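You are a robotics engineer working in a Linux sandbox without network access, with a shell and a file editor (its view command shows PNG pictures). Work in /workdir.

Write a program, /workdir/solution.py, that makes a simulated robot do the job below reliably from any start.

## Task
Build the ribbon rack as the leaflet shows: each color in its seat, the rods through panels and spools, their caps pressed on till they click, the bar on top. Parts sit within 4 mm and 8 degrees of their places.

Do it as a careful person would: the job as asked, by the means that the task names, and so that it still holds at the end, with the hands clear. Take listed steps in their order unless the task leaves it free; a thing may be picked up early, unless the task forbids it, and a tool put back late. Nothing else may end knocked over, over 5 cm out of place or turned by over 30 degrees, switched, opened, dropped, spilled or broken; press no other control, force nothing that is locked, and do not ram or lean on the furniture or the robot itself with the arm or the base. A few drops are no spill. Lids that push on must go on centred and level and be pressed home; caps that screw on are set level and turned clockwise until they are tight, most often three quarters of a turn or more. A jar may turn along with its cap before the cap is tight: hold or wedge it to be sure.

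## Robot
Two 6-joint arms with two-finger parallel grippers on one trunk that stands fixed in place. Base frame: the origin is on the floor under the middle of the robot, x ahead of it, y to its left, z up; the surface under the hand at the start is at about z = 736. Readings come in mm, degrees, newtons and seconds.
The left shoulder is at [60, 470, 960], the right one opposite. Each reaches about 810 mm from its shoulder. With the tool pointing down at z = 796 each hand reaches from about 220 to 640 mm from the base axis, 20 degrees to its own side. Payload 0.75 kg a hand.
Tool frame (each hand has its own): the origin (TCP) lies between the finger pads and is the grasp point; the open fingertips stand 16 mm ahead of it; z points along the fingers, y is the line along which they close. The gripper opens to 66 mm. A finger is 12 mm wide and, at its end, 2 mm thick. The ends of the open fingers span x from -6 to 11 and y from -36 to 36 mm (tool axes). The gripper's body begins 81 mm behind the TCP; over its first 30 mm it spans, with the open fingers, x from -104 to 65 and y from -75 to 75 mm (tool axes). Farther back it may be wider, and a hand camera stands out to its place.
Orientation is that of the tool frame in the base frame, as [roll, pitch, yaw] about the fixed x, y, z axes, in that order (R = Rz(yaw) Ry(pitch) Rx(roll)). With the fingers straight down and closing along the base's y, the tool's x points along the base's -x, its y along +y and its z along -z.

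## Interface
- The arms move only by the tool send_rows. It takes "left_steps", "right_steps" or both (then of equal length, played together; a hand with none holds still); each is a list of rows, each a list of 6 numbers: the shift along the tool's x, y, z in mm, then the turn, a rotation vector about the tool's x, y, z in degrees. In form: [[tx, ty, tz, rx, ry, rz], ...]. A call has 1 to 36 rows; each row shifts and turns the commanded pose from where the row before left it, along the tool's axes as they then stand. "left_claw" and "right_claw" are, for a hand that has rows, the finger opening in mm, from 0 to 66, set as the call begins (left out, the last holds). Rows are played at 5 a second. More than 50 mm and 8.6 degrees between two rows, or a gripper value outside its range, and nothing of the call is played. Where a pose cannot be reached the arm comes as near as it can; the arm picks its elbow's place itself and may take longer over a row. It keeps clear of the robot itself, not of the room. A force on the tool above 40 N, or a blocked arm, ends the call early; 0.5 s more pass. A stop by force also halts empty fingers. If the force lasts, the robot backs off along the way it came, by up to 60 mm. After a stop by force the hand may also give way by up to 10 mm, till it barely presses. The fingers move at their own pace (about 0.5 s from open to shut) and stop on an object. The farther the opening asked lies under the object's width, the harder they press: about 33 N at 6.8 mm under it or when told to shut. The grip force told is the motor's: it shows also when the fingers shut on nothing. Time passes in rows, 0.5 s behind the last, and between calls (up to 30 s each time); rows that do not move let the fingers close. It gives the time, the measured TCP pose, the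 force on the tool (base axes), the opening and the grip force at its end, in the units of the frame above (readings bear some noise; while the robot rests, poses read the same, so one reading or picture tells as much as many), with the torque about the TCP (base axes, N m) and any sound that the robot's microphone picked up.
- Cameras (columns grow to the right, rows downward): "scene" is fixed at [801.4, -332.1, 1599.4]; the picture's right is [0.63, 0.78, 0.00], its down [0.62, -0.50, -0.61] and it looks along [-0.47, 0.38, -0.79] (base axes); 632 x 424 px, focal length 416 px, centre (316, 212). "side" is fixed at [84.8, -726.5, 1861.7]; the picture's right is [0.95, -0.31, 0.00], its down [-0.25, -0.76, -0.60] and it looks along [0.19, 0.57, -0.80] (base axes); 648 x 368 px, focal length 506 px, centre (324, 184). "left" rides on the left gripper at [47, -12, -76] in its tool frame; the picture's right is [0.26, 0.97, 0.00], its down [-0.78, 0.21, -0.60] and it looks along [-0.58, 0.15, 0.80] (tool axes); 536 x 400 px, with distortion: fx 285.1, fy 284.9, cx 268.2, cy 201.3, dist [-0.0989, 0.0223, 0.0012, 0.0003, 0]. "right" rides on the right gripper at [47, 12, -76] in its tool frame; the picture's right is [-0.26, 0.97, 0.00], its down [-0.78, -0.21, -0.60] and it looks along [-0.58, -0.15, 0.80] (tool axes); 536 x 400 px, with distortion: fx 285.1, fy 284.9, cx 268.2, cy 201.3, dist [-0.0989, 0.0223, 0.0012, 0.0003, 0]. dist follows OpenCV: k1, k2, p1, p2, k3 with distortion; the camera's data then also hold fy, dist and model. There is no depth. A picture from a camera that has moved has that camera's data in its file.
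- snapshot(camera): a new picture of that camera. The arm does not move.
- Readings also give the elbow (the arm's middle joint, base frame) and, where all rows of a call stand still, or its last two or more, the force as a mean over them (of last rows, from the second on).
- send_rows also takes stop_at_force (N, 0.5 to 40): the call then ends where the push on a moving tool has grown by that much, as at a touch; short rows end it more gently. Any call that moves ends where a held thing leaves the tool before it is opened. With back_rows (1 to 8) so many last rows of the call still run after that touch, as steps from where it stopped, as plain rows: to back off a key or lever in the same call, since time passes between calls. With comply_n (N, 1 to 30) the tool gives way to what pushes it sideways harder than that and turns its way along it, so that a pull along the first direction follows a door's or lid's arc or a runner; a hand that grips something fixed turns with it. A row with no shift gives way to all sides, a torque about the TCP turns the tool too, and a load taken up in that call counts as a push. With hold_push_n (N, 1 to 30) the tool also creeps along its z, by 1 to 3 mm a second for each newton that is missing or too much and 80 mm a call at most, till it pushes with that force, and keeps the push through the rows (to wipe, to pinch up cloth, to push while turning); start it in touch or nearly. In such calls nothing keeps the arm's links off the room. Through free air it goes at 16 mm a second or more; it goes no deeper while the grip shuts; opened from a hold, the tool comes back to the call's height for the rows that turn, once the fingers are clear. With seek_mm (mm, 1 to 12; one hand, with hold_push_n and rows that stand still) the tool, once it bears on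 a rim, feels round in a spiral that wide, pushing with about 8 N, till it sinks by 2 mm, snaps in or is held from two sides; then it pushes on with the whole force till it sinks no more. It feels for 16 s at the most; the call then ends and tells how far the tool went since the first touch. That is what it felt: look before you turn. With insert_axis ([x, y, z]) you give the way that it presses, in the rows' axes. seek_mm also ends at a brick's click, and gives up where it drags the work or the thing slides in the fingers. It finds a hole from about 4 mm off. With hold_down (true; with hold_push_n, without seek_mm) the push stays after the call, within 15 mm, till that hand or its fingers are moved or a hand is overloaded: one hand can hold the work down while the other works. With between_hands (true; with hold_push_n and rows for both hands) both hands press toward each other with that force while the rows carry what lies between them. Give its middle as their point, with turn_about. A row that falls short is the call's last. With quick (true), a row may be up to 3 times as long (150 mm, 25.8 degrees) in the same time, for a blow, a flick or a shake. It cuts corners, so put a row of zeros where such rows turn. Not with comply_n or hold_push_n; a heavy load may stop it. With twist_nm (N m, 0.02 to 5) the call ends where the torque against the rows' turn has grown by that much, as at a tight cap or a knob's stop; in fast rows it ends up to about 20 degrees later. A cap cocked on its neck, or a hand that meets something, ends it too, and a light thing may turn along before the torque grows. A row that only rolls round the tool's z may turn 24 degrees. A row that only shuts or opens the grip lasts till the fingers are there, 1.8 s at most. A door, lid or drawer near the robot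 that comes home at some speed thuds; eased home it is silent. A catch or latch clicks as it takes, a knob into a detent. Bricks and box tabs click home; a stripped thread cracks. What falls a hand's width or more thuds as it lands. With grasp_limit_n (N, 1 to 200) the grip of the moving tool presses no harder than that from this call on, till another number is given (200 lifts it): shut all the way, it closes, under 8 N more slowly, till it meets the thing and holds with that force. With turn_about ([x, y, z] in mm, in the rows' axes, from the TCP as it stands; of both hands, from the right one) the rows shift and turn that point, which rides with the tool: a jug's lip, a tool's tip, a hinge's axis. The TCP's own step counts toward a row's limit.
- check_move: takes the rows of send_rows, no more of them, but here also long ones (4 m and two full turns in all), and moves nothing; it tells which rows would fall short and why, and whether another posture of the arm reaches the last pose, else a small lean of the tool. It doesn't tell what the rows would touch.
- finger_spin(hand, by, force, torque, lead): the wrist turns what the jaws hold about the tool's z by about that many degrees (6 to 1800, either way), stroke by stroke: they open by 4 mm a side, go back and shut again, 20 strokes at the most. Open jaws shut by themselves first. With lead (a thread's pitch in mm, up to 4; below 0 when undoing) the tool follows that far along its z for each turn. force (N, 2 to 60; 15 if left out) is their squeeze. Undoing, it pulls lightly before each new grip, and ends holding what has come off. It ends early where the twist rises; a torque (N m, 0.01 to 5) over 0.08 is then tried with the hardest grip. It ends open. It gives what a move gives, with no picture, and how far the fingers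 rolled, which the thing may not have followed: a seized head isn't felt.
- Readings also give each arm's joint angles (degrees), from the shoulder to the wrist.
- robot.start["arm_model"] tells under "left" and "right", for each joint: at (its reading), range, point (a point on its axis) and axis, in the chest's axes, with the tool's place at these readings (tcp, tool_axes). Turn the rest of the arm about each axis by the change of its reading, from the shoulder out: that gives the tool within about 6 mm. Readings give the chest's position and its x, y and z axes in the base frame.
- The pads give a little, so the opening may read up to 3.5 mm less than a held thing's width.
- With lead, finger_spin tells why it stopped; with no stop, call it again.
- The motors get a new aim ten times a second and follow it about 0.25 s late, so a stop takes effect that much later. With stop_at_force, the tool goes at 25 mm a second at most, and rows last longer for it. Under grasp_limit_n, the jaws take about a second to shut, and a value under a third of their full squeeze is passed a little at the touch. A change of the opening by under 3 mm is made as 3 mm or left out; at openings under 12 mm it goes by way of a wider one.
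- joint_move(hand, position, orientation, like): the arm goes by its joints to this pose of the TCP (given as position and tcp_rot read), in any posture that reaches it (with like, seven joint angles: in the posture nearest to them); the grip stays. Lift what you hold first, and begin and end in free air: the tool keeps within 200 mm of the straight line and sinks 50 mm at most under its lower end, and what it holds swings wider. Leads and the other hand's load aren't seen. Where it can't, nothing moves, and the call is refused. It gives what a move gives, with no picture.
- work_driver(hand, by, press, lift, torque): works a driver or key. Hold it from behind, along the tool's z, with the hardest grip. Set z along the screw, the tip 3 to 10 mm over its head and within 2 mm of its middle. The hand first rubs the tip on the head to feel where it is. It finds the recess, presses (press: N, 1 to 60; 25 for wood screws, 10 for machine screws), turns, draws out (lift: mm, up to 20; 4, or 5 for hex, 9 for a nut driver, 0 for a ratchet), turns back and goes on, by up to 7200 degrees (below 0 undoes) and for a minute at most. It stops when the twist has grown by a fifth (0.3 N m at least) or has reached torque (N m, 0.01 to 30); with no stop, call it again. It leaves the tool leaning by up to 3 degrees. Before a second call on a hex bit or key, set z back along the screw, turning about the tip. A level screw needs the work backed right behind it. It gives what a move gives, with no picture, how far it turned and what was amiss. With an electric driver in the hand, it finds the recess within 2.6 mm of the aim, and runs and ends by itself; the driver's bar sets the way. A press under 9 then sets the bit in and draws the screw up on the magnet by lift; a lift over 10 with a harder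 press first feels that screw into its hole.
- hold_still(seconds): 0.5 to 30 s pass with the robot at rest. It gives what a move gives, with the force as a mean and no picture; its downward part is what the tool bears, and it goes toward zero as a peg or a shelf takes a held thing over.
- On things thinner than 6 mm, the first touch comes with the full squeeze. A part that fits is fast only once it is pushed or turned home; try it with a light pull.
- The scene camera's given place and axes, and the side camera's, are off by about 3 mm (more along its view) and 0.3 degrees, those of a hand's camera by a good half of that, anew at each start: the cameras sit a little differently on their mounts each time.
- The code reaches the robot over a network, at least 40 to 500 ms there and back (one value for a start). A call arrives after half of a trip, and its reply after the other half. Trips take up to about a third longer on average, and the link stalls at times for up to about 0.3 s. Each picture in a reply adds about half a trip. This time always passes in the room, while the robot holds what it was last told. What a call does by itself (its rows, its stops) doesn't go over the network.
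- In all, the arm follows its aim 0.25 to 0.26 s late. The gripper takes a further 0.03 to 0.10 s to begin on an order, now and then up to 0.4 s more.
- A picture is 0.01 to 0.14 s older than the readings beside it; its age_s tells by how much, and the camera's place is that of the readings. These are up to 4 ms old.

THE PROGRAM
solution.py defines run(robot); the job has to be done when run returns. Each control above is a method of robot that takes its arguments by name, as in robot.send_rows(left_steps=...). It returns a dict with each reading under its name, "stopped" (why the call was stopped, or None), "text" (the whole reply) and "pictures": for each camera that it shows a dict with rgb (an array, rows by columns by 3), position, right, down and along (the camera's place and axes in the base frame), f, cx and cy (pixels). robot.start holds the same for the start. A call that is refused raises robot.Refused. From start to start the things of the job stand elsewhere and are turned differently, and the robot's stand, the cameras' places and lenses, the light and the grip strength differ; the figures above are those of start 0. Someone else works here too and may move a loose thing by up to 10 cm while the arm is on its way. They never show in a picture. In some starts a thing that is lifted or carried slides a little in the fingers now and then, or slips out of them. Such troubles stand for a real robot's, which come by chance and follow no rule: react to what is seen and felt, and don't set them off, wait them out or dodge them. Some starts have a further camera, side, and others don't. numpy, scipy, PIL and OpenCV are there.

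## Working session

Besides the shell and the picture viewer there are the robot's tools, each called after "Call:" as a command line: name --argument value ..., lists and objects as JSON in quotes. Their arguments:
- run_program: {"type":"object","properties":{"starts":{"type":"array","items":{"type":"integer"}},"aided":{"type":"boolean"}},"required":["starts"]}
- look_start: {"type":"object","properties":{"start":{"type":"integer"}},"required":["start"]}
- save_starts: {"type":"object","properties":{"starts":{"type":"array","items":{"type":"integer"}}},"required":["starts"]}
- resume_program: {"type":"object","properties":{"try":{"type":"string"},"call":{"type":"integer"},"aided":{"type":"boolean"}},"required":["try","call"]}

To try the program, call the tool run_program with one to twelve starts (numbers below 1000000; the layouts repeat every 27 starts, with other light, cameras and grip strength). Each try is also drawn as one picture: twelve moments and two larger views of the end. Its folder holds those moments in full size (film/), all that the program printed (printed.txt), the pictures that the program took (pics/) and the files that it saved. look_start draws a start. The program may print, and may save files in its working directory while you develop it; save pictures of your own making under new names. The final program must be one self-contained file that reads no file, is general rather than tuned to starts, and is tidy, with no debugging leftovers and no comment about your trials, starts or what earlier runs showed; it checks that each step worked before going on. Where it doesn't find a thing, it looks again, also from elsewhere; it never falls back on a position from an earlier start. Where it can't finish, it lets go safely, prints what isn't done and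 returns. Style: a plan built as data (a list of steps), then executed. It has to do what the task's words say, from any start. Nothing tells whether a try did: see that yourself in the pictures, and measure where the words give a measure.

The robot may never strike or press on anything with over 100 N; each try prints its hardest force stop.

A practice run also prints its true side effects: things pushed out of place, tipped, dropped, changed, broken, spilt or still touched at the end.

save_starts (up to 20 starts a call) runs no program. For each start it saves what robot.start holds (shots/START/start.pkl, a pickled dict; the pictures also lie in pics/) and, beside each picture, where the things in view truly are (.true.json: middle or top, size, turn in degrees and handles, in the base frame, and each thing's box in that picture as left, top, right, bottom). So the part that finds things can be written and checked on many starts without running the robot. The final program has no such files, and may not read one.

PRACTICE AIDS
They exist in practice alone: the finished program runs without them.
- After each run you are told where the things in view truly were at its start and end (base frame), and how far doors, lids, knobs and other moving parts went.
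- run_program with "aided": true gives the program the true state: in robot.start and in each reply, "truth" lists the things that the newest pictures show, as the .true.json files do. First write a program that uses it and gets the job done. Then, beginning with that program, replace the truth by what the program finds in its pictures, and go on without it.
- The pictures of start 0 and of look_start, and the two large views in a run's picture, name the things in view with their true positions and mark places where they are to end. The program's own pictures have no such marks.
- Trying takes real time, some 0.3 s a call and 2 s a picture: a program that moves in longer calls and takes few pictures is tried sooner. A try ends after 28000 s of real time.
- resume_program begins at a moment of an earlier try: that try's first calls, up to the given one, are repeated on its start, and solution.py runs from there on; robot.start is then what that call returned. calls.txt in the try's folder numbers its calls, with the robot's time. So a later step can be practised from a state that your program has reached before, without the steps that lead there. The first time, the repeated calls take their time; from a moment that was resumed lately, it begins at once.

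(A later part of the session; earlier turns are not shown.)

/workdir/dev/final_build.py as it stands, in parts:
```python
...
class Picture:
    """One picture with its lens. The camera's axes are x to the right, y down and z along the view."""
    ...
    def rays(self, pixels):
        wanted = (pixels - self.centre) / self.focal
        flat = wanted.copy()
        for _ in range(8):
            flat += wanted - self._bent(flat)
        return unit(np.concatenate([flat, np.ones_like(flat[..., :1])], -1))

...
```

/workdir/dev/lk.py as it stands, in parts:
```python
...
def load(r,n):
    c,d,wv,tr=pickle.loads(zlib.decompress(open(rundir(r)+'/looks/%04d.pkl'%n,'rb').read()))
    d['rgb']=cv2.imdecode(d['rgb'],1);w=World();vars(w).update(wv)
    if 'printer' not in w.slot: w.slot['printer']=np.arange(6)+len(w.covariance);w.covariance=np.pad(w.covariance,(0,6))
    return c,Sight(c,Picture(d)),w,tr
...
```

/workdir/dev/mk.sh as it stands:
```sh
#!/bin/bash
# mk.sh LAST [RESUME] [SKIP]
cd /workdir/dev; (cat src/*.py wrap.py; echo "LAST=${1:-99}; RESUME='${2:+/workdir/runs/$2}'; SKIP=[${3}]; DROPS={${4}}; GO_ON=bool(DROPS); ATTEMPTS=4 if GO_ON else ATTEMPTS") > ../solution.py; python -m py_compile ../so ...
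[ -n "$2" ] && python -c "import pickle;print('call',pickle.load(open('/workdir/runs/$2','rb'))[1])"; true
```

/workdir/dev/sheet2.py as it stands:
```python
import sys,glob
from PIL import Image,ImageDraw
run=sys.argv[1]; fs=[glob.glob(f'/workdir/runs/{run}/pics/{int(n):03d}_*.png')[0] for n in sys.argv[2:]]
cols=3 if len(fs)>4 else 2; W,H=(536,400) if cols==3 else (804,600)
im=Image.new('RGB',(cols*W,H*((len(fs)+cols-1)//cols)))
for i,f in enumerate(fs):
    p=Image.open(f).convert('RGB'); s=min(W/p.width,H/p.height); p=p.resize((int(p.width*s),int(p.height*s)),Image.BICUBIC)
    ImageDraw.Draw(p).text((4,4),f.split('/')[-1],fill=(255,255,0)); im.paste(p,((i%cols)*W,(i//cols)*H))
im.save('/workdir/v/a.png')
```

```bash
cd /workdir/dev; cat src/80_moves.py; sed -n 1,133p src/20_kit.py
```

```text
# ---------------------------------------------------------------------------------------------------
# Moving and looking

FAST, STEADY, SLOW = 32.0, 12.0, 4.0  # mm a row
HOVER, LIFT, STAND_OFF = 60.0, 45.0, 30.0  # before a part that is taken, over its holder, before its seat
RUN_UP, LEAST_RUN, WIDE_OPEN = 16.0, 0.4 * DEG, 66.0
WELL_MATCHED, EVIDENT, HALF_MATCHED, UNMATCHED, CLEARLY_BETTER = 0.75, 0.55, 0.48, 0.22, 0.18
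SLIDE, FAR_SLIDE = play((4, 0.5, 4), (3, 8, 3)), play((11, 0.3, 11), (1, 13, 1))  # between the fingers
LOOKOUTS = [(280, 200, 20, -12), (280, 280, -40, -12), (280, 360, 0, -12), (300, 450, 50, -5), (340, 200, -30, 0),
            (400, 330, -35, 0), (330, 560, 30, -12), (440, 380, -15, -10)]  # x, y outward, turn outward, lean
PARKING = (300, 440, 0, 0)
SEARCH_ORDER = ["stand", "second tray", "base", "cradle", "first tray", "bar",
                *(part for parts in PACKING.values() for part in parts)]
CONVINCING = collections.defaultdict(lambda: 0.35, stand=0.5, base=0.55, cradle=0.5, bar=0.42, panel=1.0)
RESTING = collections.defaultdict(
    lambda: [np.eye(4)],
    spool=[shift(z=23), shift(z=11.1) @ turn(Y, 90 * DEG)],
    cap=[shift(z=11), shift(z=8.5) @ turn(Y, 90 * DEG), shift(z=8.5) @ turn(Y, -90 * DEG)],
    rod=[shift(z=11) @ turn(Y, 2.4 * DEG)],
    panel=[shift(z=TENON_LENGTH), shift(z=5) @ turn(Y, 90 * DEG)],
    bar=[np.eye(4), shift(z=6) @ turn(X, 90 * DEG)])


def lookout(hand, x, y, yaw, lean):
    return shift(x, -SIDE[hand] * y, 1060) @ turn(Z, -SIDE[hand] * yaw * DEG) @ turn(Y, np.pi - lean * DEG)


def other(hand):
    return HANDS[hand == "left"]


class Mover(Body):
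    """Brings hands, and what they hold, to where they are wanted, by sight."""

    def room(self, hand, tools, balls, without=()):
        """How far spheres that ride on the tool stay from everything else, for each tool pose."""
        world = self.world
        obstacles = [(SHAPES[name], world.pose(name)) for name in world.things()
                     if not {hand, *without} & set(world.lineage(name))] + [(PLATFORM, np.eye(4))]
        if other(hand) not in without:
            obstacles += [(HAND_BULK, world.pose(other(hand))),
                          (FOREARM_BULK, link_frames(other(hand), world.joints[other(hand)])[0][2])]
        return clearance(tools, balls, obstacles, world.pose("table")[2, 3])

    def _line(self, hand, start, goal):
        step = step_between(start, goal)
        count = 1 + int(np.linalg.norm(step[:3]) / 10)
        low, high = JOINT_RANGE[0] - 4 * DEG, JOINT_RANGE[1] + 4 * DEG
        return [np.clip(self.world.readings_for(hand, start @ from_step(step * share)), low, high)
                for share in np.arange(1, count + 1) / count]

    def slide(self, hand, goal, pace=STEADY, **how):
        """Moves the tool along a straight line."""
        self.follow(hand, self._line(hand, self.world.pose(hand), goal), pace, **how)

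    def travel(self, hand, goal):
        """Swings the tool to a pose in free air, as high as it takes to pass over everything. Empty fingers open."""
        world, start = self.world, self.world.pose(hand)
        load = world.things(hand)
        balls = np.vstack([hand_balls(world.opening[hand] if load else WIDE_OPEN)]
                          + [part_balls(SHAPES[name], world.pose(name, hand)) for name in load])
        routes = []
        for height in world.pose("table")[2, 3] + np.arange(80 if load else 130, 330, 25):
            up, over = (shift(z=max(0, height - pose[2, 3])) @ pose for pose in (start, goal))
            rise, fall = self._line(hand, start, up), self._line(hand, over, over) + self._line(hand, over, goal)
            swing = list(np.linspace(rise[-1], fall[0], 24))
            tools = np.array([tool_pose(hand, world.true_joints(hand, joints)) for joints in swing])
            routes.append((self.room(hand, tools, balls).min(), rise + swing + fall))
            if routes[-1][0] > 22:
                break
        self.regain_track(hand)
        for name in load:
            world.loosen(name, free_play(name, play(1, 1.5)))
        self.follow(hand, max(routes, key=lambda route: route[0])[1], FAST, None if load else WIDE_OPEN)

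    def park(self, hand):
        if gap_between(self.world.pose(hand), lookout(hand, *PARKING))[0] > 50:
            self.travel(hand, lookout(hand, *PARKING))

    def approach(self, hand, goal, way, **how):
        """Comes to a tool pose from one side, by a run-up in which every joint turns and so takes up its friction."""
        end = self.world.readings_for(hand, goal)
        run = end - self.world.readings_for(hand, shift(*RUN_UP * way) @ goal)
        run = np.where(run < -LEAST_RUN / 5, -1, 1) * np.maximum(np.abs(run), LEAST_RUN)
        self.follow(hand, [end - run, end], STEADY, **how)

    def align(self, hand, goal, way, frame, points, tolerance):
        """Approaches a tool pose till some points, given in a frame that rides on the tool, are where it wants them."""
        blocked = 0
        for attempt in range(6):
            self.approach(hand, goal, way)
            miss = apply(inverse(goal @ frame) @ self.world.pose(hand) @ frame, points) - points
            note("  align", np.abs(miss).max(0), miss.mean(0))
            if np.all(np.abs(miss) < np.multiply(tolerance, 1 + attempt / 5)):
                return
            blocked += np.abs(miss).max() > 4.5
            if blocked == 3:
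                raise Trouble(f"something is in the {hand} hand's way")

    def insist(self, sight, name, small, large):
        """Fits a thing, allowing for a small motion or else for a large one. If neither will do, it is lost."""
        best = near = sight.tried_fit(self.world, name, free_play(name, small))
        if near.match < WELL_MATCHED and near.in_view > 0.1:
            unsure = self.world.copy()
            if name in PACKING:
                unsure.waver()
            far = sight.tried_fit(unsure, name, free_play(name, large))
            if far.match > max(near.match, UNMATCHED) + CLEARLY_BETTER and far.evidence > 1.3 * near.evidence:
                best = far
        note("   pursue", name, np.array([near.match, best.match]), best.in_view, step_between(self.world.pose(name, sight.frame), best.world.pose(name, sight.frame)) / play(1, 1))
        misleading = name == "bar" and near.match < HALF_MATCHED  # its long edges match anywhere along them
        if best.match > UNMATCHED and not misleading:
            self.world.become(best.world)
        elif best.in_view > 0.2:
            self.world.forget(name)
            raise Trouble(f"the {name} is not where it was")

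    def fit_evident(self, sight, names):
        """Fits those of the things that stand on the table and that the picture shows beyond doubt."""
        for name in names:
            if self.world.parent[name] == "table":
                fit = sight.tried_fit(self.world, name, play(0, 0))
                if fit.match > EVIDENT and fit.in_view > min(0.7, self.world.doubt(name, sight.frame) / 30):
                    self.world.become(fit.world)

    def fit_held(self, sight, name):
        """Fits a held part. The worse it matches, the farther it is sought along the fingers' faces."""
        hand = self.world.parent[name]
        pads = self.world.pose(hand, name) @ shift(z=10)
        best = near = sight.tried_fit(self.world, name, play(0.15, 0.2), pads)
        poor_view = near.in_view < 0.1 or (name == "bar" and sight.frame == f"{hand} camera")
        for number, spread in enumerate([SLIDE, FAR_SLIDE] + [SLIDE] * 20):
            if poor_view or best.match > (WELL_MATCHED if number < 2 else UNMATCHED + CLEARLY_BETTER):
                break
            far = sight.tried_fit(self.world, name, spread, pads, sight.random.normal(0, FAR_SLIDE) * (number >= 2))
            if far.match > max(best.match, max(near.match, UNMATCHED) + CLEARLY_BETTER):
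                best = far
        note("   pursue", name, np.array([near.match, best.match, number]), best.in_view, step_between(self.world.pose(name, sight.frame), best.world.pose(name, sight.frame)) / play(1, 1))
        if best.match > (HALF_MATCHED if poor_view else UNMATCHED):
            self.world.become(best.world)

    def fit_tilt(self, sight, name):
        """Fits a held part anew, from many tilts about the line along which the fingers close."""
        pads, angles = self.world.pose(self.world.parent[name], name) @ shift(z=10), np.linspace(-12, 12, 21)
        fits = [sight.tried_fit(self.world, name, play(0.7, 0.7), pads, play(0, angle * Y)) for angle in angles]
        best = np.argmax([fit.match for fit in fits] - 0.004 * np.abs(angles))
        note("   tilt", np.array([fit.match for fit in fits]), step_between(self.world.local[name], fits[best].world.local[name]) / play(1, 1))
        self.world.become(fits[best].world)

    def look(self, hand, *focus):
        """Corrects the world by a hand's picture: first what the hand holds, then the focus, then the rest."""
        sight, world = self.snapshot(hand), self.world
        main = dict.fromkeys(world.lineage(name)[-2] for name in (*world.things(hand), *focus) if name != "table")
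        for name in main:
            if world.parent[name] in HANDS:
                self.fit_held(sight, name)
            else:
                self.insist(sight, name, play(0, 0), play((8, 8, 0), (0, 0, 5)) if name in PACKING else play(8, 15))
        self.fit_evident(sight, [name for name in world.things() if name not in main])
        return sight

    def watch(self, hand, point, best_view):
        """Brings an empty hand to where its camera has a good view of a point. False if there is no such place.

        A view is given by its turn from the hand's own side toward the robot's, its lean and its distance.
        """
        views = np.array(list(itertools.product(range(-60, 91, 15), range(5, 66, 10), range(130, 260, 30))))
        tools = np.array([shift(*point) @ turn(Z, (90 - side) * SIDE[hand] * DEG) @ turn(Y, np.pi - lean * DEG)
                          @ shift(0.35 * distance, 0, -distance) for side, lean, distance in views])
        costs = strain(hand, tools) + np.sum(((views - best_view) / (50, 30, 100)) ** 2, 1)
        costs[self.room(hand, tools, hand_balls(WIDE_OPEN)) < 35] = np.inf
        note("watch", views[costs.argmin()], costs.min())
        if np.isfinite(costs.min()):
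            self.travel(hand, tools[costs.argmin()])
        return np.isfinite(costs.min())

    def rummage(self, sights, name, guesses):
        """Varies guesses at a part that may lie on other things. Gives the best, after its rating in two pictures."""
        shape, random = SHAPES[name], np.random.default_rng(0)
        others = [(SHAPES[thing], self.world.pose(thing, "table")) for thing in self.world.things()]

        def rated(guess):
            fits = [(sight.edge_match(guess, [name]), sight.colour_match(guess, [name])[0]) for sight in sights]
            qualities = sorted(edges.match * colours * min(1, 1.5 * edges.in_view) for edges, colours in fits)
            sunk = -clearance(guess.pose(name, "table")[None], np.insert(shape.corners, 3, 0, axis=1), others, 0)[0]
            return np.mean(qualities[-2:]) - 0.02 * max(0, sunk - 4) * (guess.parent[name] == "table"), guess

        pool = sorted(map(rated, guesses), key=lambda entry: -entry[0])
        for sight in sights * (120 // len(sights)):
            if pool[0][0] > 0.65:
                break
            pose = pool[int(random.exponential(3)) % len(pool)][1].pose(name, "table")
            middle, eye = apply(pose, shape.corners.mean(0)), self.world.pose(random.choice(sights).frame, "table")
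            moved = unit(eye[:3, 3] - middle) * max(random.normal(0, 15), 5 - middle[2]) + random.normal(0, (6, 6, 0))
            varied = shift(*middle + moved) @ turn(Z, random.standard_cauchy() * 20 * DEG) @ shift(*-middle) @ pose
            guess = sight.supposing(self.world, name, varied, propped=True)
            sight.fit(guess, [name])
            pool = sorted([*pool, rated(guess)], key=lambda entry: -entry[0])
        note("rummage", name, pool[0][0], len(pool), pool[0][1].pose(name)[:3, 3], pool[0][1].pose(name)[2, :3])
        return pool[0]

    def spot(self, sights, name, strictness):
        """Puts a thing into the world if the pictures show it."""
        world, odds = self.world, np.ones(len(TABLE_SPOTS))
        homes = [(holder, parts[name]) for holder, parts in PACKING.items() if name in parts]
        astray = name in SEATS and name in world.local
        if astray:  # likely near where it was, unless it rolls, and not on the clutter
            homes.append(("base", SEATS[name].pose))
            away = np.linalg.norm((TABLE_SPOTS - world.local[name][:3, 3])[:, :2], axis=1)
            odds = np.clip(1.8 - away / 150, 0.6 if kind_of(name) in ROUND else 0.3, 1) / (1 + (self.bareness < 0))
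        restings = RESTING[kind_of(name)][:None if astray else 1]
        guesses = [(sight.judge(guess, name), guess, sight) for sight in sights
                   for guess in sight.guesses(world, name, restings, homes, odds)]
        quality, found, source = max(guesses, key=lambda guess: guess[0], default=(0, None, None))
        note("search", name, strictness, np.round(sorted(g[0] for g in guesses)[::-1][:6], 2), source and source.frame)
        rating = 0
        if astray and guesses:
            (rating, found), source = self.rummage(sights, name, [guess for _, guess, _ in guesses]), None
        if rating > 0.5 or quality > strictness * CONVINCING[kind_of(name)]:
            world.become(found)
            self.bareness[spots_under(name, world.pose(name, "table")) & (name in PACKING)] = np.inf
            for sight in sights:
                if sight is not source:
                    self.fit_evident(sight, [name])

    def search(self, names, if_seen=()):
        """Finds things on the table, looking from one lookout after the other."""
        world = self.world
        for number, place in enumerate(LOOKOUTS):
            for hand in HANDS:
                self.travel(hand, lookout(hand, *place))
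            sights = [self.snapshot(camera) for camera in reversed(self.cameras)]
            for sight in sights:
                self.fit_evident(sight, world.things())
            for name in (*names, *if_seen):
                if not world.lineage(name):
                    self.spot(sights, name, min(1, 1.2 - number / 12))
            self.bareness += sum(sight.bareness(world) for sight in sights[-len(HANDS):])
            if all(world.lineage(name) for name in names) and (number >= 2 or not if_seen):
                return
        raise Trouble("cannot find the " + ", ".join(name for name in names if not world.lineage(name)))


# ---------------------------------------------------------------------------------------------------
# The kit. Round parts have their axis along x; holders have their origin on the table.

COLOURS = dict(  # as multiples of the table's grey
    table=(1, 1, 1), oak=(1.04, .79, .54), pine=(1, .8, .56), white=(.88, .84, .76), slate=(.42, .43, .47),
    bore=(.25, .21, .17), slot=(.45, .3, .17), finger=(.16, .15, .13), bulk=(.16, .15, .13), cap=(.3, .62, .58),
    red=(.85, .21, .16), orange=(1.15, .6, .17), yellow=(1.1, .9, .15), green=(.39, .73, .31),
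    blue=(.26, .44, .87), purple=(.53, .29, .67), pink=(1.18, .72, .83), teal=(.2, .61, .58),
    brown=(.6, .35, .2), black=(.2, .18, .17), coal=(.26, .26, .26), flange=(.88, .84, .76), paper=(1.4, 1.4, 1.4))
STUFFS = list(COLOURS)
TABLE, BULK = STUFFS.index("table"), STUFFS.index("bulk")
PAINTED = [number for number, stuff in enumerate(STUFFS) if stuff not in ("bore", "slot", "finger", "flange")]
TABLE_LEVEL, DARK_LEVEL = 140.0, 8.0
LOG_COLOURS = np.log(np.array(list(COLOURS.values())) * TABLE_LEVEL + DARK_LEVEL)

PLATE_TOP, ROW_Y, SEAT_PITCH, PANEL_X = 18.0, 36.0, 26.2, 75.5
HOLE_Z, NOTCH_Z, PANEL_TOP, TENON_LENGTH = 22.8, 67.0, 81.0, 15.0
ROD_LENGTH, HEAD_LENGTH, CAP_LENGTH, BAR_NOTCH = 172.0, 17.4, 17.0, 6.0
PANEL_Z, AXIS_Z, DIVIDER_HEIGHT, CAP_X, CAP_BORE = 18.6, 41.4, 14.0, 92.6, 8.0


def seats(y, z, count, height, stuff):
    """Two sloping rails with dividers between them."""
    rail, end = ((10.4, 0), (20.3, 0), (20.3, 7.3), (17.2, 7.3)), count * SEAT_PITCH / 2 + 1.4
    ridge = ((-1.5, 0), (1.5, 0), (1.5, height - 4), (0.5, height), (-0.5, height), (-1.5, height - 4))
    return ([prism(-end, end, [(y + side * a, z + b) for a, b in rail], stuff) for side in (-1, 1)]
            + [Solid([[(x + a, y + side * 14, z + b) for a, b in ridge] for side in (-1, 1)], stuff)
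               for x in (np.arange(count + 1) - count / 2) * SEAT_PITCH])


def base_shape():
    solids = [box((-100, 100), (-70, 70), (0, PLATE_TOP), "oak")]
    for side in (-1, 1):
        solids.append(box(side * PANEL_X + np.r_[-5.75, 5.75], (-25.8, 25.8), (17, PLATE_TOP + 0.02), "slot"))
        solids += seats(side * ROW_Y, PLATE_TOP, 5, DIVIDER_HEIGHT, "pine")
    return Shape(solids)


def spool_shape(colour):
    return Shape([drum(-10.4, 10.4, 21.7, colour), drum(-11.1, -9.7, 23, "flange"), drum(9.7, 11.1, 23, "flange"),
                  drum(-11.12, 11.12, 16.8, colour), drum(-11.14, 11.14, 9.5, "flange"),
                  drum(-11.16, 11.16, 6.2, "bore")])


def panel_shape():
    outline = [(-66, 0), (66, 0), (66, 45.3), (40.5, NOTCH_Z), (-40.5, NOTCH_Z), (-66, 45.3)]
    solids = [prism(-5, 5, outline, "white"), box((-5, 5), (-25, 25), (-TENON_LENGTH, 0), "white")]
    for side in (-1, 1):
        ear = [(side * y, z) for y, z in ((6.75, NOTCH_Z), (40.5, NOTCH_Z), (24, PANEL_TOP), (6.75, PANEL_TOP))]
        solids += [prism(-5, 5, ear, "white"), drum(-5.02, 5.02, 4.5, "bore", side * ROW_Y, HOLE_Z)]
    return Shape(solids)


def rod_shape():
    shape = Shape([knob(0, -HEAD_LENGTH, 11, 2.5, "pine"),
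                   lathed([(-1, 3.9), (ROD_LENGTH - 5.5, 3.9), (ROD_LENGTH, 1.7)], "pine")])
    shape.stress[shape.edges[:, 0, 0] > ROD_LENGTH - 6] = 8  # seen from the head, only the tip shows the tilt
    return shape


def cap_shape():
    return Shape([knob(-CAP_LENGTH / 2, CAP_LENGTH / 2, 11, 2.7, "cap"), drum(-8.52, 0, 4, "finger")])


def bar_shape():
    feet = ((-94, -PANEL_X - 5.8), (5.8 - PANEL_X, PANEL_X - 5.8), (PANEL_X + 5.8, 94))
    return Shape([box((-94, 94), (-6, 6), (BAR_NOTCH, 18), "oak")]
                 + [box(xs, (-6, 6), (0, BAR_NOTCH), "oak") for xs in feet])


def tray_shape():
    return Shape([box((-123, 123), (-24, 24), (0, 5), "coal")] + seats(0, 5, 9, 7.5, "coal"))


def stand_shape():
    return Shape([box((-25, 75), (-60, 60), (0, 17.5), "slate"), box((75, 165), (-60, 60), (0, 7), "slate")]
                 + [box((120.5, 148.5), (y - 1.5, y + 1.5), (7, 10), "slate") for y in (-38.5, -19.5, 19.5, 38.5)])


def cradle_shape():
    return Shape([box((-7.2, 163.5), (-40, 40), (0, 4.6), "slate")]
                 + [box((x - 4, x + 4), ys, (4.6, 21.8), "slate") for x in (16, 140.7)
                    for ys in ((-40, -30), (-22, 22), (30, 40))])


def printer_shape():
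    return Shape([box((-55, 55), (-60, 60), (0, 70), "slate"), box((-87, 33), (-40, 40), (70, 71), "paper")])


@functools.lru_cache
def finger_shape(opening):
    """Both fingers in the tool's axes, from sections given as (z, least x, most x, inner face, outer face)."""
    def piece(side, stuff, *sections):
        return Solid([[(x, side * (opening / 2 + y), z) for x, y in ((a, near), (b, near), (b, far), (a, far))]
                      for z, a, b, near, far in sections], stuff)

    widest = (-41, -32, 33, 5, 27)
    return Shape([solid for side in (-1, 1) for solid in (
        piece(side, "finger", (16, -0.8, 9.6, 0, 0.3), (-20, -13.4, 15.7, 3.4, 19.5)),
        piece(side, "bulk", (-15, -14, 17, 2.7, 19), widest),
        piece(side, "bulk", widest, (-72, -28, 28, 7, 32)))])


def tray(*colours):
    return {f"{colour} spool": shift(2 * SEAT_PITCH * (place - 2), 0, 28.5) for place, colour in enumerate(colours)}


PACKING = {  # what stands on the table, with the parts that come in it
    "base": {},
    "first tray": tray("teal", "yellow", "black", "red", "purple"),
    "second tray": tray("green", "brown", "orange", "pink", "blue"),
    "stand": {"first panel": shift(0, 0, 18.4), "second panel": shift(50, 0, 18.4),
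              "first cap": shift(134.4, 29, 18.1), "second cap": shift(134.4, -29, 18.1)},
    "cradle": {"first rod": shift(0.8, 25.9, 20.4), "second rod": shift(0.8, -25.9, 20.4)},
    "bar": {},
    "printer": {}}
ROUND = ("spool", "rod", "cap")


def kind_of(name):
    return name.split()[-1]


def shape_of(name):
    makers = dict(base=base_shape, tray=tray_shape, stand=stand_shape, cradle=cradle_shape, bar=bar_shape,
                  printer=printer_shape, panel=panel_shape, rod=rod_shape, cap=cap_shape,
                  spool=lambda: spool_shape(name.split()[0]))
    return makers[kind_of(name)]()


SHAPES = {name: shape_of(name) for holder, parts in PACKING.items() for name in (holder, *parts)}
```

```bash
cd /workdir; ls runs/049_start105/pics/*.png | sed 's/.*\///' | awk -F_ '$1<=25' | tr '\n' ' '; python dev/sheet2.py 049_start105 9 490 492 529; cat runs/049_start105/pics/490_left.json; cat runs/049_start105/pics/492_left.json; cat dev/src/50_world.py | sed -n 1,176p; grep -n "bar" dev/src/72_reach.py
```

```text
000_left.png 000_right.png 000_scene.png 000_side.png 006_side.png 007_scene.png 008_right.png 009_left.png 013_side.png 014_scene.png 015_right.png 016_left.png 020_side.png 021_scene.png 022_right.png 023_left.png {"position": [361.3, 450.6, 892.6], "right": [0.9842, 0.1704, -0.0497], "down": [0.1574, -0.7084, 0.6881], "along": [0.082, -0.6849, -0.7239], "f": 285.1, "cx": 268.2, "cy": 201.3, "fy": 284.9, "dist": [-0.0989, 0.0223, 0.0012, 0.0003, 0], "model": "radial", "age_s": 0.043}{"position": [359.0, 443.0, 851.3], "right": [0.9838, 0.1724, -0.0493], "down": [0.1589, -0.7109, 0.6851], "along": [0.083, -0.6819, -0.7267], "f": 285.1, "cx": 268.2, "cy": 201.3, "fy": 284.9, "dist": [-0.0989, 0.0223, 0.0012, 0.0003, 0], "model": "radial", "age_s":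 0.046}# ---------------------------------------------------------------------------------------------------
# What is known about the room

def play(mm, degrees):
    """Spreads of a pose along and about its three axes, each given as one number or as three."""
    return np.r_[np.ones(3) * mm, np.ones(3) * DEG * degrees]


CAMERAS = ("left", "right", "scene", "side")
TABLE_HEIGHT = 740.0
ARM_ERROR = np.array([1.3, 1.3, 1.3, 3.5, 3, 3.5, 0.15, 0.2]) * DEG  # joints' zeros; sag per N m of two joints
SEATED = play(0.4, 0.6)
HAND_SLACK, HAND_RATTLE = play(1.2, 0.35), play(0.35, 0.12)


class World:
    """A tree of frames with one Kalman filter over all of them and over the errors of both arms."""

    def __init__(self):
        names = ["table", *HANDS, *(f"{camera} camera" for camera in CAMERAS), *SHAPES]
        self.slot = {name: np.arange(6) + 6 * number for number, name in enumerate(names)}
        self.arm_slot = {hand: np.arange(8) + 6 * len(names) + 8 * number for number, hand in enumerate(HANDS)}
        self.covariance = np.diag(np.r_[np.zeros(6 * len(names)), ARM_ERROR, ARM_ERROR] ** 2)
        self.arm_error = {hand: np.zeros(8) for hand in HANDS}
        self.parent, self.local, self.joints, self.opening = {}, {}, {}, {}
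        self.put("table", None, shift(z=TABLE_HEIGHT), play((0, 0, 10), 0))
        for hand in HANDS:
            self.put(hand, None, np.eye(4), HAND_SLACK)
        for holder, parts in PACKING.items():
            for part, pose in parts.items():
                self.put(part, holder, pose, SEATED)

    def copy(self):
        return copy.deepcopy(self)

    def become(self, other):
        vars(self).update(vars(other.copy()))

    def put(self, name, parent, local, spread):
        """Places a frame anew, forgetting what was known about it."""
        self.parent[name], self.local[name] = parent, local
        self.covariance[self.slot[name]] = self.covariance[:, self.slot[name]] = 0
        self.loosen(name, spread)

    def forget(self, name):
        """Marks a thing as lost. Its local pose then tells where over the table it was last."""
        if name in self.parent:
            self.local[name] = self.pose(name, "table")
            del self.parent[name]

    def swap(self, one, another):
        """Lets two parts of the same shape trade their names."""
        for table in (self.slot, self.parent, self.local):
            table[one], table[another] = table[another], table[one]

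    def loosen(self, name, spread, about=np.eye(4)):
        """Allows for a motion of that spread, in the axes of a pose that is given in the frame."""
        root = adjoint(about) * spread
        self.covariance[np.ix_(self.slot[name], self.slot[name])] += root @ root.T

    def jostle(self, name, mm):
        """Allows for a thing on the table having been pushed by about so much."""
        if self.parent.get(name) == "table":
            level = inverse(self.local[name]) @ shift(*self.local[name][:3, 3])
            self.loosen(name, play((mm, mm, 0), (0, 0, 0.6 * mm)), level)

    def waver(self):
        """Allows for some of the fits so far having been wrong."""
        self.loosen("table", play((0, 0, 1), 0))
        for name in SHAPES:
            self.jostle(name, 4)
        for slot in self.arm_slot.values():
            self.covariance[slot, slot] += (ARM_ERROR / 4) ** 2

    def lineage(self, name):
        """The frame and those that carry it; empty if its place is not known."""
        line = []
        while name in self.parent:
            line.append(name)
            name = self.parent[name]
        return line if name is None else []

    def things(self, within=None):
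        """The things whose place is known, or those of them that a frame carries (itself included)."""
        return [name for name in SHAPES if (within or name) in self.lineage(name)]

    def shape(self, name):
        return finger_shape(round(self.opening[name], 1)) if name in HANDS else SHAPES[name]

    def _error_terms(self, hand, joints):
        return np.c_[np.eye(6), np.diag(gravity_torques(hand, joints))[:, 1:3]]

    def true_joints(self, hand, readings):
        return readings + self._error_terms(hand, readings) @ self.arm_error[hand]

    def readings_for(self, hand, pose):
        """The joint readings at which the tool truly has that pose."""
        true = joints_for(hand, pose @ inverse(self.local[hand]))
        readings = true.copy()
        for _ in range(2):
            readings += true - self.true_joints(hand, readings)
        return readings

    def pose(self, name, seen_from=None):
        pose = np.eye(4)
        for frame in self.lineage(name):
            pose = self.local[frame] @ pose
            if frame in HANDS:
                pose = tool_pose(frame, self.true_joints(frame, self.joints[frame])) @ pose
        return inverse(self.pose(seen_from)) @ pose if seen_from else pose

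    def slopes(self, name):
        """How the frame moves in the base frame with each of the filter's unknowns."""
        slopes = np.zeros((6, len(self.covariance)))
        for frame in self.lineage(name):
            slopes[:, self.slot[frame]] = adjoint(self.pose(frame))
            if frame in HANDS:
                twists = joint_twists(frame, self.true_joints(frame, self.joints[frame]))
                slopes[:, self.arm_slot[frame]] = twists @ self._error_terms(frame, self.joints[frame])
        return slopes

    def _relative_slopes(self, name, other):
        return adjoint(inverse(self.pose(name))) @ (self.slopes(name) - self.slopes(other))

    def doubt(self, name, other):
        """The spread in mm of a frame's place as seen from another."""
        slopes = self._relative_slopes(name, other)[:3]
        return np.sqrt(np.trace(slopes @ self.covariance @ slopes.T))

    def _redefine(self, name, rows):
        change = np.eye(len(self.covariance))
        change[self.slot[name]] = rows
        self.covariance = change @ self.covariance @ change.T

    def hand_over(self, name, parent, symmetry=np.eye(4)):
        """From now on the thing moves with that parent. Its frame may be turned by one of its symmetries."""
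        self._redefine(name, adjoint(inverse(symmetry)) @ self._relative_slopes(name, parent))
        self.local[name] = self.pose(name, parent) @ symmetry
        self.parent[name] = parent

    def read_arm(self, hand, joints, opening):
        """Takes new readings. The farther the arm went, the less of the hand's known slack still holds."""
        way = np.linalg.norm(joints - self.joints.get(hand, joints))
        self.joints[hand], self.opening[hand] = joints, opening
        if way > 0.25 * DEG:
            kept = np.exp(-way / (60 * DEG))
            self._redefine(hand, kept * np.eye(len(self.covariance))[self.slot[hand]])
            self.local[hand] = from_step(kept * step_between(np.eye(4), self.local[hand]))
            self.loosen(hand, np.sqrt((1 - kept ** 2) * HAND_SLACK ** 2 + HAND_RATTLE ** 2))

    def correct(self, step):
        for name in self.local:
            self.local[name] = self.local[name] @ from_step(step[self.slot[name]])
        for hand in HANDS:
            self.arm_error[hand] = self.arm_error[hand] + step[self.arm_slot[hand]]

    def modes(self, slopes):
        """Independent changes of the unknowns, each of one spread, that span what those slopes can show."""
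        values, vectors = np.linalg.eigh(slopes @ self.covariance @ slopes.T)
        shown = values > 1e-5
        return self.covariance @ slopes.T @ vectors[:, shown] / np.sqrt(values[shown])

    def learn(self, modes, information):
        eye = np.eye(len(information))
        self.covariance = self.covariance - modes @ (eye - np.linalg.inv(eye + information)) @ modes.T

    def tie(self, name, other, pose, spread):
        """Takes in that the frame has that pose in the other one, to within that spread."""
        slopes = self._relative_slopes(name, other) / spread[:, None]
        modes = self.modes(slopes)
        pull = slopes @ modes
        miss = step_between(self.pose(name, other), pose) / spread
        self.correct(modes @ np.linalg.solve(np.eye(modes.shape[1]) + pull.T @ pull, pull.T @ miss))
        self.learn(modes, pull.T @ pull)


67:                  for angle in range(-32, 33, 8)])  # by which slanting fingers roll the bar as they shut on it
79:    bar=Handling(12, 30, ENDS, *grips([(x, 0, 11, (x / 55) ** 2) for x in (-80, -46, -23, 0, 23, 46, 80)],
94:    bar=Handling(18, 36, ENDS, *side_grips(
```

View /workdir/v/a.png

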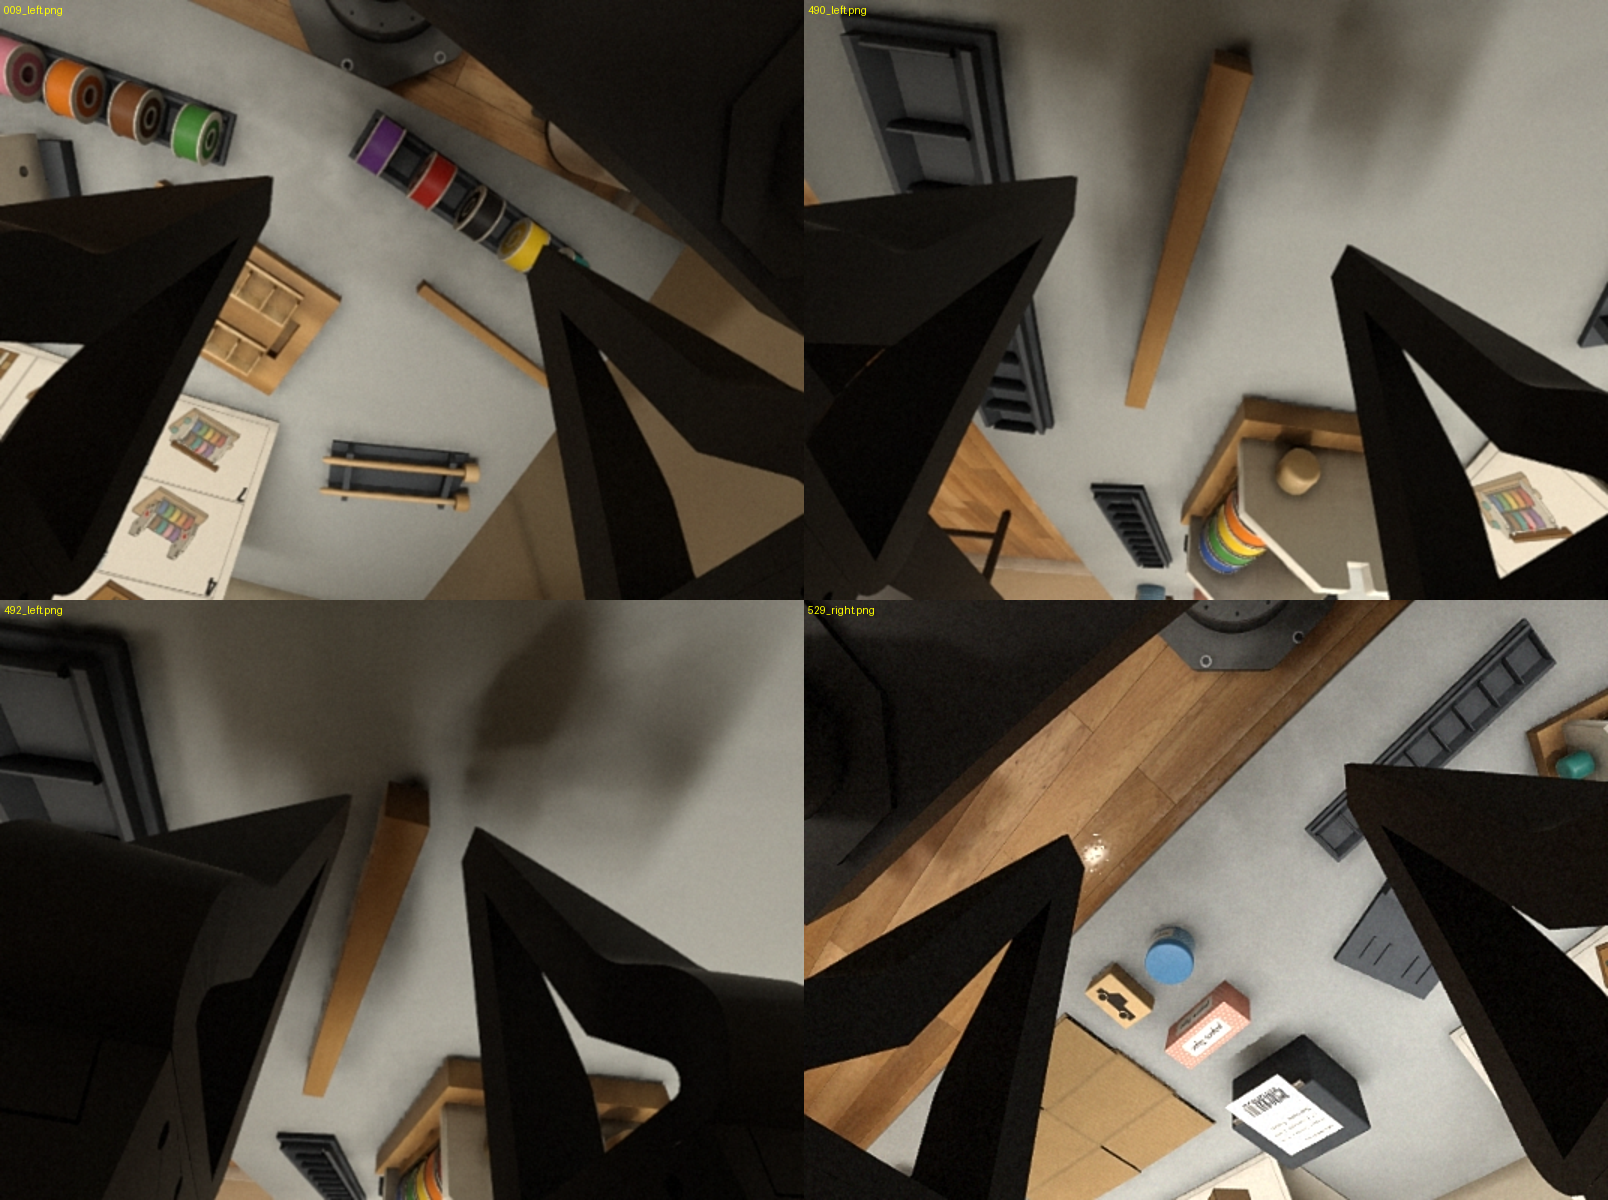

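```bash
cd /workdir/dev; export OMP_NUM_THREADS=1 OPENBLAS_NUM_THREADS=1; python - <<'P'
import json,numpy as np
from PIL import Image
import final_build as S
def pic(n):
    d=json.load(open(f'/workdir/runs/049_start105/pics/{n}.json')); d['rgb']=np.array(Image.open(f'/workdir/runs/049_start105/pics/{n}.png').convert('RGB')); return S.Picture(d)
for n,px in (('490_left',[(285,46),(221,271)]),('492_left',[(272,149),(209,330)]),('009_left',[(283,192),(364,253)])):
    p=pic(n); r=p.rays(np.array(px,float))@p.told_pose[:3,:3].T; e=p.told_pose[:3,3]
    print(n,e+r*((761-e[2])/r[:,2:]))
P
cat wrap.py; sed -n 55,112p src/72_reach.py; ./mk.sh 0
```

```text
490_left [[367.83253906 417.84537302 761.        ]
 [351.2902149  235.88913459 761.        ]]
492_left [[366.29880425 384.79817888 761.        ]
 [347.5128151  205.50685427 761.        ]]
009_left [[366.13612331 306.27700017 761.        ]
 [381.80454531 485.85432059 761.        ]]


# ======================= development wrapper =======================
import pickle, time, os, json, traceback, zlib
np.set_printoptions(precision=2, suppress=True, linewidth=220)
class _Proxy:
    def __init__(s, robot): s.r = robot; s.n = 0; s.start = robot.start; s.Refused = robot.Refused; s.truth = robot.start.get('truth')
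    def __getattr__(s, k):
        f = getattr(s.r, k)
        def g(**a):
            s.n += 1; out = f(**a)
            if out.get('truth'): s.truth = out['truth']
            if k == 'snapshot': s.pic = out['pictures'][a['camera']]
            else:
                extra = {x: out[x] for x in out if 'sound' in x or 'heard' in x}
                if out['stopped'] or extra or 'reach' in out['text']: note('REPLY', out['stopped'], extra, [l for l in out['text'].split('\n') if not l.startswith(('left', 'right', 'chest', 't:', 'truth'))])
            return out
        return g
_LOG = open('log.txt', 'w'); _P = [None]; _T0 = time.time()
def note(*a):
    f = lambda x: ('%.2f' % x) if isinstance(x, (float, np.floating)) else '(' + ' '.join(map(f, x)) + ')' if isinstance(x, tuple) else str(x)
    print('[%d]' % (_P[0].n if _P[0] else 0), *map(f, a), file=_LOG, flush=True)
_snap = Body.snapshot
def _snapshot(self, camera):
    s = _snap(self, camera); os.makedirs('looks', exist_ok=True)
    d = dict(self.robot.pic); d['rgb'] = cv2.imencode('.png', np.asarray(d['rgb']))[1]
    open('looks/%04d.pkl' % self.robot.n, 'wb').write(zlib.compress(pickle.dumps((camera, d, vars(self.world), self.robot.truth)), 1))
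    return s
Body.snapshot = _snapshot
_follow = Body.follow
def _f(self, hand, waypoints, pace, *a, **k):
    for n in self.world.things(hand):
        if pace == FAST and n in DROPS:
            path = paced(hand, [self.world.joints[hand], *waypoints], 3); _follow(self, hand, list(path[:2 + int(len(path) * DROPS.pop(n) * (0.6 + 0.8 * (self.reply['t'] * 1.37 % 1)))]), pace)
            note('DROP', n, self.world.pose(n)[:3, 3]); self.set_claw(hand, self.world.opening[hand] + 8); self.set_claw(hand, 0); raise Trouble('dropped for a test')
    q0 = self.world.joints[hand]; r = _follow(self, hand, waypoints, pace, *a, **k); q = self.world.joints[hand]
    note('  mv', hand[0], self.world.pose(hand)[:3, 3].round(1), 'dq', (waypoints[-1] - q0) / DEG, 'short', (waypoints[-1] - q) / DEG, 'F', self.reply[hand + '_ft_force'], 'w', self.world.opening[hand])
    return r
Body.follow = _f
def run(robot):
    P = _P[0] = _Proxy(robot); first = 0
    if RESUME:
        first, P.n, w, d, rest = pickle.load(open(RESUME, 'rb'))
        b = Builder.__new__(Builder); vars(b).update(rest); b.robot = P; b.world = World(); vars(b.world).update(w); b.drives = {}
        for h in HANDS: b.drives[h] = Drive.__new__(Drive); vars(b.drives[h]).update(d[h])
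        b._read(robot.start)
    else: b = Builder(P)
    i = -1
    try:
        for i, (action, *details) in enumerate(PLAN):
            if i < first or i in SKIP: continue
            pickle.dump((i, P.n, vars(b.world), {h: vars(b.drives[h]) for h in HANDS}, {k: v for k, v in vars(b).items() if k not in ('robot', 'world', 'drives', 'reply')}), open('ck%02d.pkl' % i, 'wb'))
            if i > LAST: break
            note('STEP', i, action, details[:1], 'real %.0f' % (time.time() - _T0), 't', b.reply['t'])
            try: b.carry_out(action, *details)
            except Trouble as e:
                if not GO_ON: raise
                note('FAILED', e); print('FAILED', e); b.world.put(details[0], 'table', shift(0, 2000), SEATED)
        else:
            pickle.dump((i + 1, P.n, vars(b.world), {h: vars(b.drives[h]) for h in HANDS}, {k: v for k, v in vars(b).items() if k not in ('robot', 'world', 'drives', 'reply')}), open('ck%02d.pkl' % (i + 1), 'wb'))
    except Exception:
        note(traceback.format_exc()); print('step', i, traceback.format_exc().strip().split('\n')[-1][:200])
    if LAST > 50:
        try: b.stand_clear()
        except Exception: note(traceback.format_exc()); print('stand_clear failed')
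    note('END real %.0f' % (time.time() - _T0))
WEAK = []
_pt = Builder.press_together
def _p(self, cap, *a):
    global PRESSES
    keep = PRESSES
    if cap in WEAK: PRESSES = PRESSES[:3]; WEAK.remove(cap)
    try: _pt(self, cap, *a)
    finally: PRESSES = keep
Builder.press_together = _p

    The fingers close along y, turned about z by across. A positive lean lowers the camera's side.
    """
    choices = list(itertools.product(points, leans))
    return (np.array([shift(*point[:3]) @ turn(Z, across * DEG) @ turn(Y, np.pi - lean * DEG)
                      @ shift(-3, 0, depth - abs(lean) / 20 - 16) for point, lean in choices]),
            np.array([point[3] + ((lean - best_lean) / 55) ** 2 for point, lean in choices]))


SPINS = np.array([turn(X, angle * DEG) for angle in range(0, 360, 6)])
ENDS = np.array([np.eye(4), turn(Z, np.pi)])
ROLLS = np.array([shift(y=6 * np.sign(angle)) @ turn(X, -angle * DEG) @ shift(y=-6 * np.sign(angle) - angle / 8)
                  for angle in range(-32, 33, 8)])  # by which slanting fingers roll the bar as they shut on it

# Per kind of part: its width between the fingers, the opening to approach it with, its symmetries and grips.
Handling = collections.namedtuple("Handling", "width opening symmetries grips grip_costs")
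HANDLING = dict(
    spool=Handling(45, 64, np.vstack(SPINS[:, None] @ ENDS), *grips([(0, 0, 0, 0)], range(-54, 51, 8), -10, 8.5)),
    panel=Handling(10, 28, ENDS, *grips([(0, 0, 52, 0), (0, -26, 63, 0.5), (0, 26, 63, 0.5)],
                                        range(-64, 65, 8), 0, 12, across=90)),
    rod=Handling(22, 40, SPINS, *grips([(-10, 0, 0, 0)], range(18, 55, 4), 34, 8.5)),
    cap=Handling(21.6, 31, SPINS, *grips([(1.5, 0, 0, 0)], range(-46, 55, 4), 34, 4, across=180)),
    base=Handling(40.6, 54, ENDS, *grips([(0, y, PLATE_TOP + 7.3, 0) for y in (-ROW_Y, ROW_Y)],
                                         range(-6, 7, 6), 0, 4.5)),
    bar=Handling(12, 30, ENDS, *grips([(x, 0, 11, (x / 55) ** 2) for x in (-80, -46, -23, 0, 23, 46, 80)],
                                      range(-64, 65, 8), 10, 5)))


def side_grips(facing, choices, depth):
    """Like grips, for (point, lean) choices, from the side that faces up when a part has fallen over."""
    choices = list(itertools.product(choices, (0, 1)))
    return (np.array([shift(*point) @ facing @ turn(Y, np.pi - lean * DEG) @ ENDS[flip]
                      @ shift(-4, 0, depth - abs(lean) / 20 - 16) for (point, lean), flip in choices]),
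            np.array([(lean / 40) ** 2 + flip / 2 for (_, lean), flip in choices]))


FALLEN_HANDLING = dict(
    panel=Handling(50, 64, ENDS, *side_grips(
        turn(Y, -90 * DEG), [((0, 0, min(0, lean) / 7 - 9.5), lean) for lean in range(-32, 33, 8)], 3.5)),
    bar=Handling(18, 36, ENDS, *side_grips(
        turn(X, 90 * DEG), itertools.product([(-50, 0, 9), (50, 0, 9)], range(-56, 57, 8)), 4)))


def has_fallen(name, up):
    """Whether a part lies on one of the faces that it is held by, if that direction in it points up."""
    return kind_of(name) in FALLEN_HANDLING and abs(HANDLING[kind_of(name)].grips[0, :3, 1] @ up) > 0.65


def handling_for(name, tool):
    """How a part is handled by a tool in that pose on it."""
    return (FALLEN_HANDLING if has_fallen(name, -tool[:3, 2]) else HANDLING)[kind_of(name)]


def free_play(name, spread):
    """The spread without the turn about a round part's own axis, which neither shows nor matters."""
    return spread * (1, 1, 1, kind_of(name) not in ROUND, 1, 1)
```

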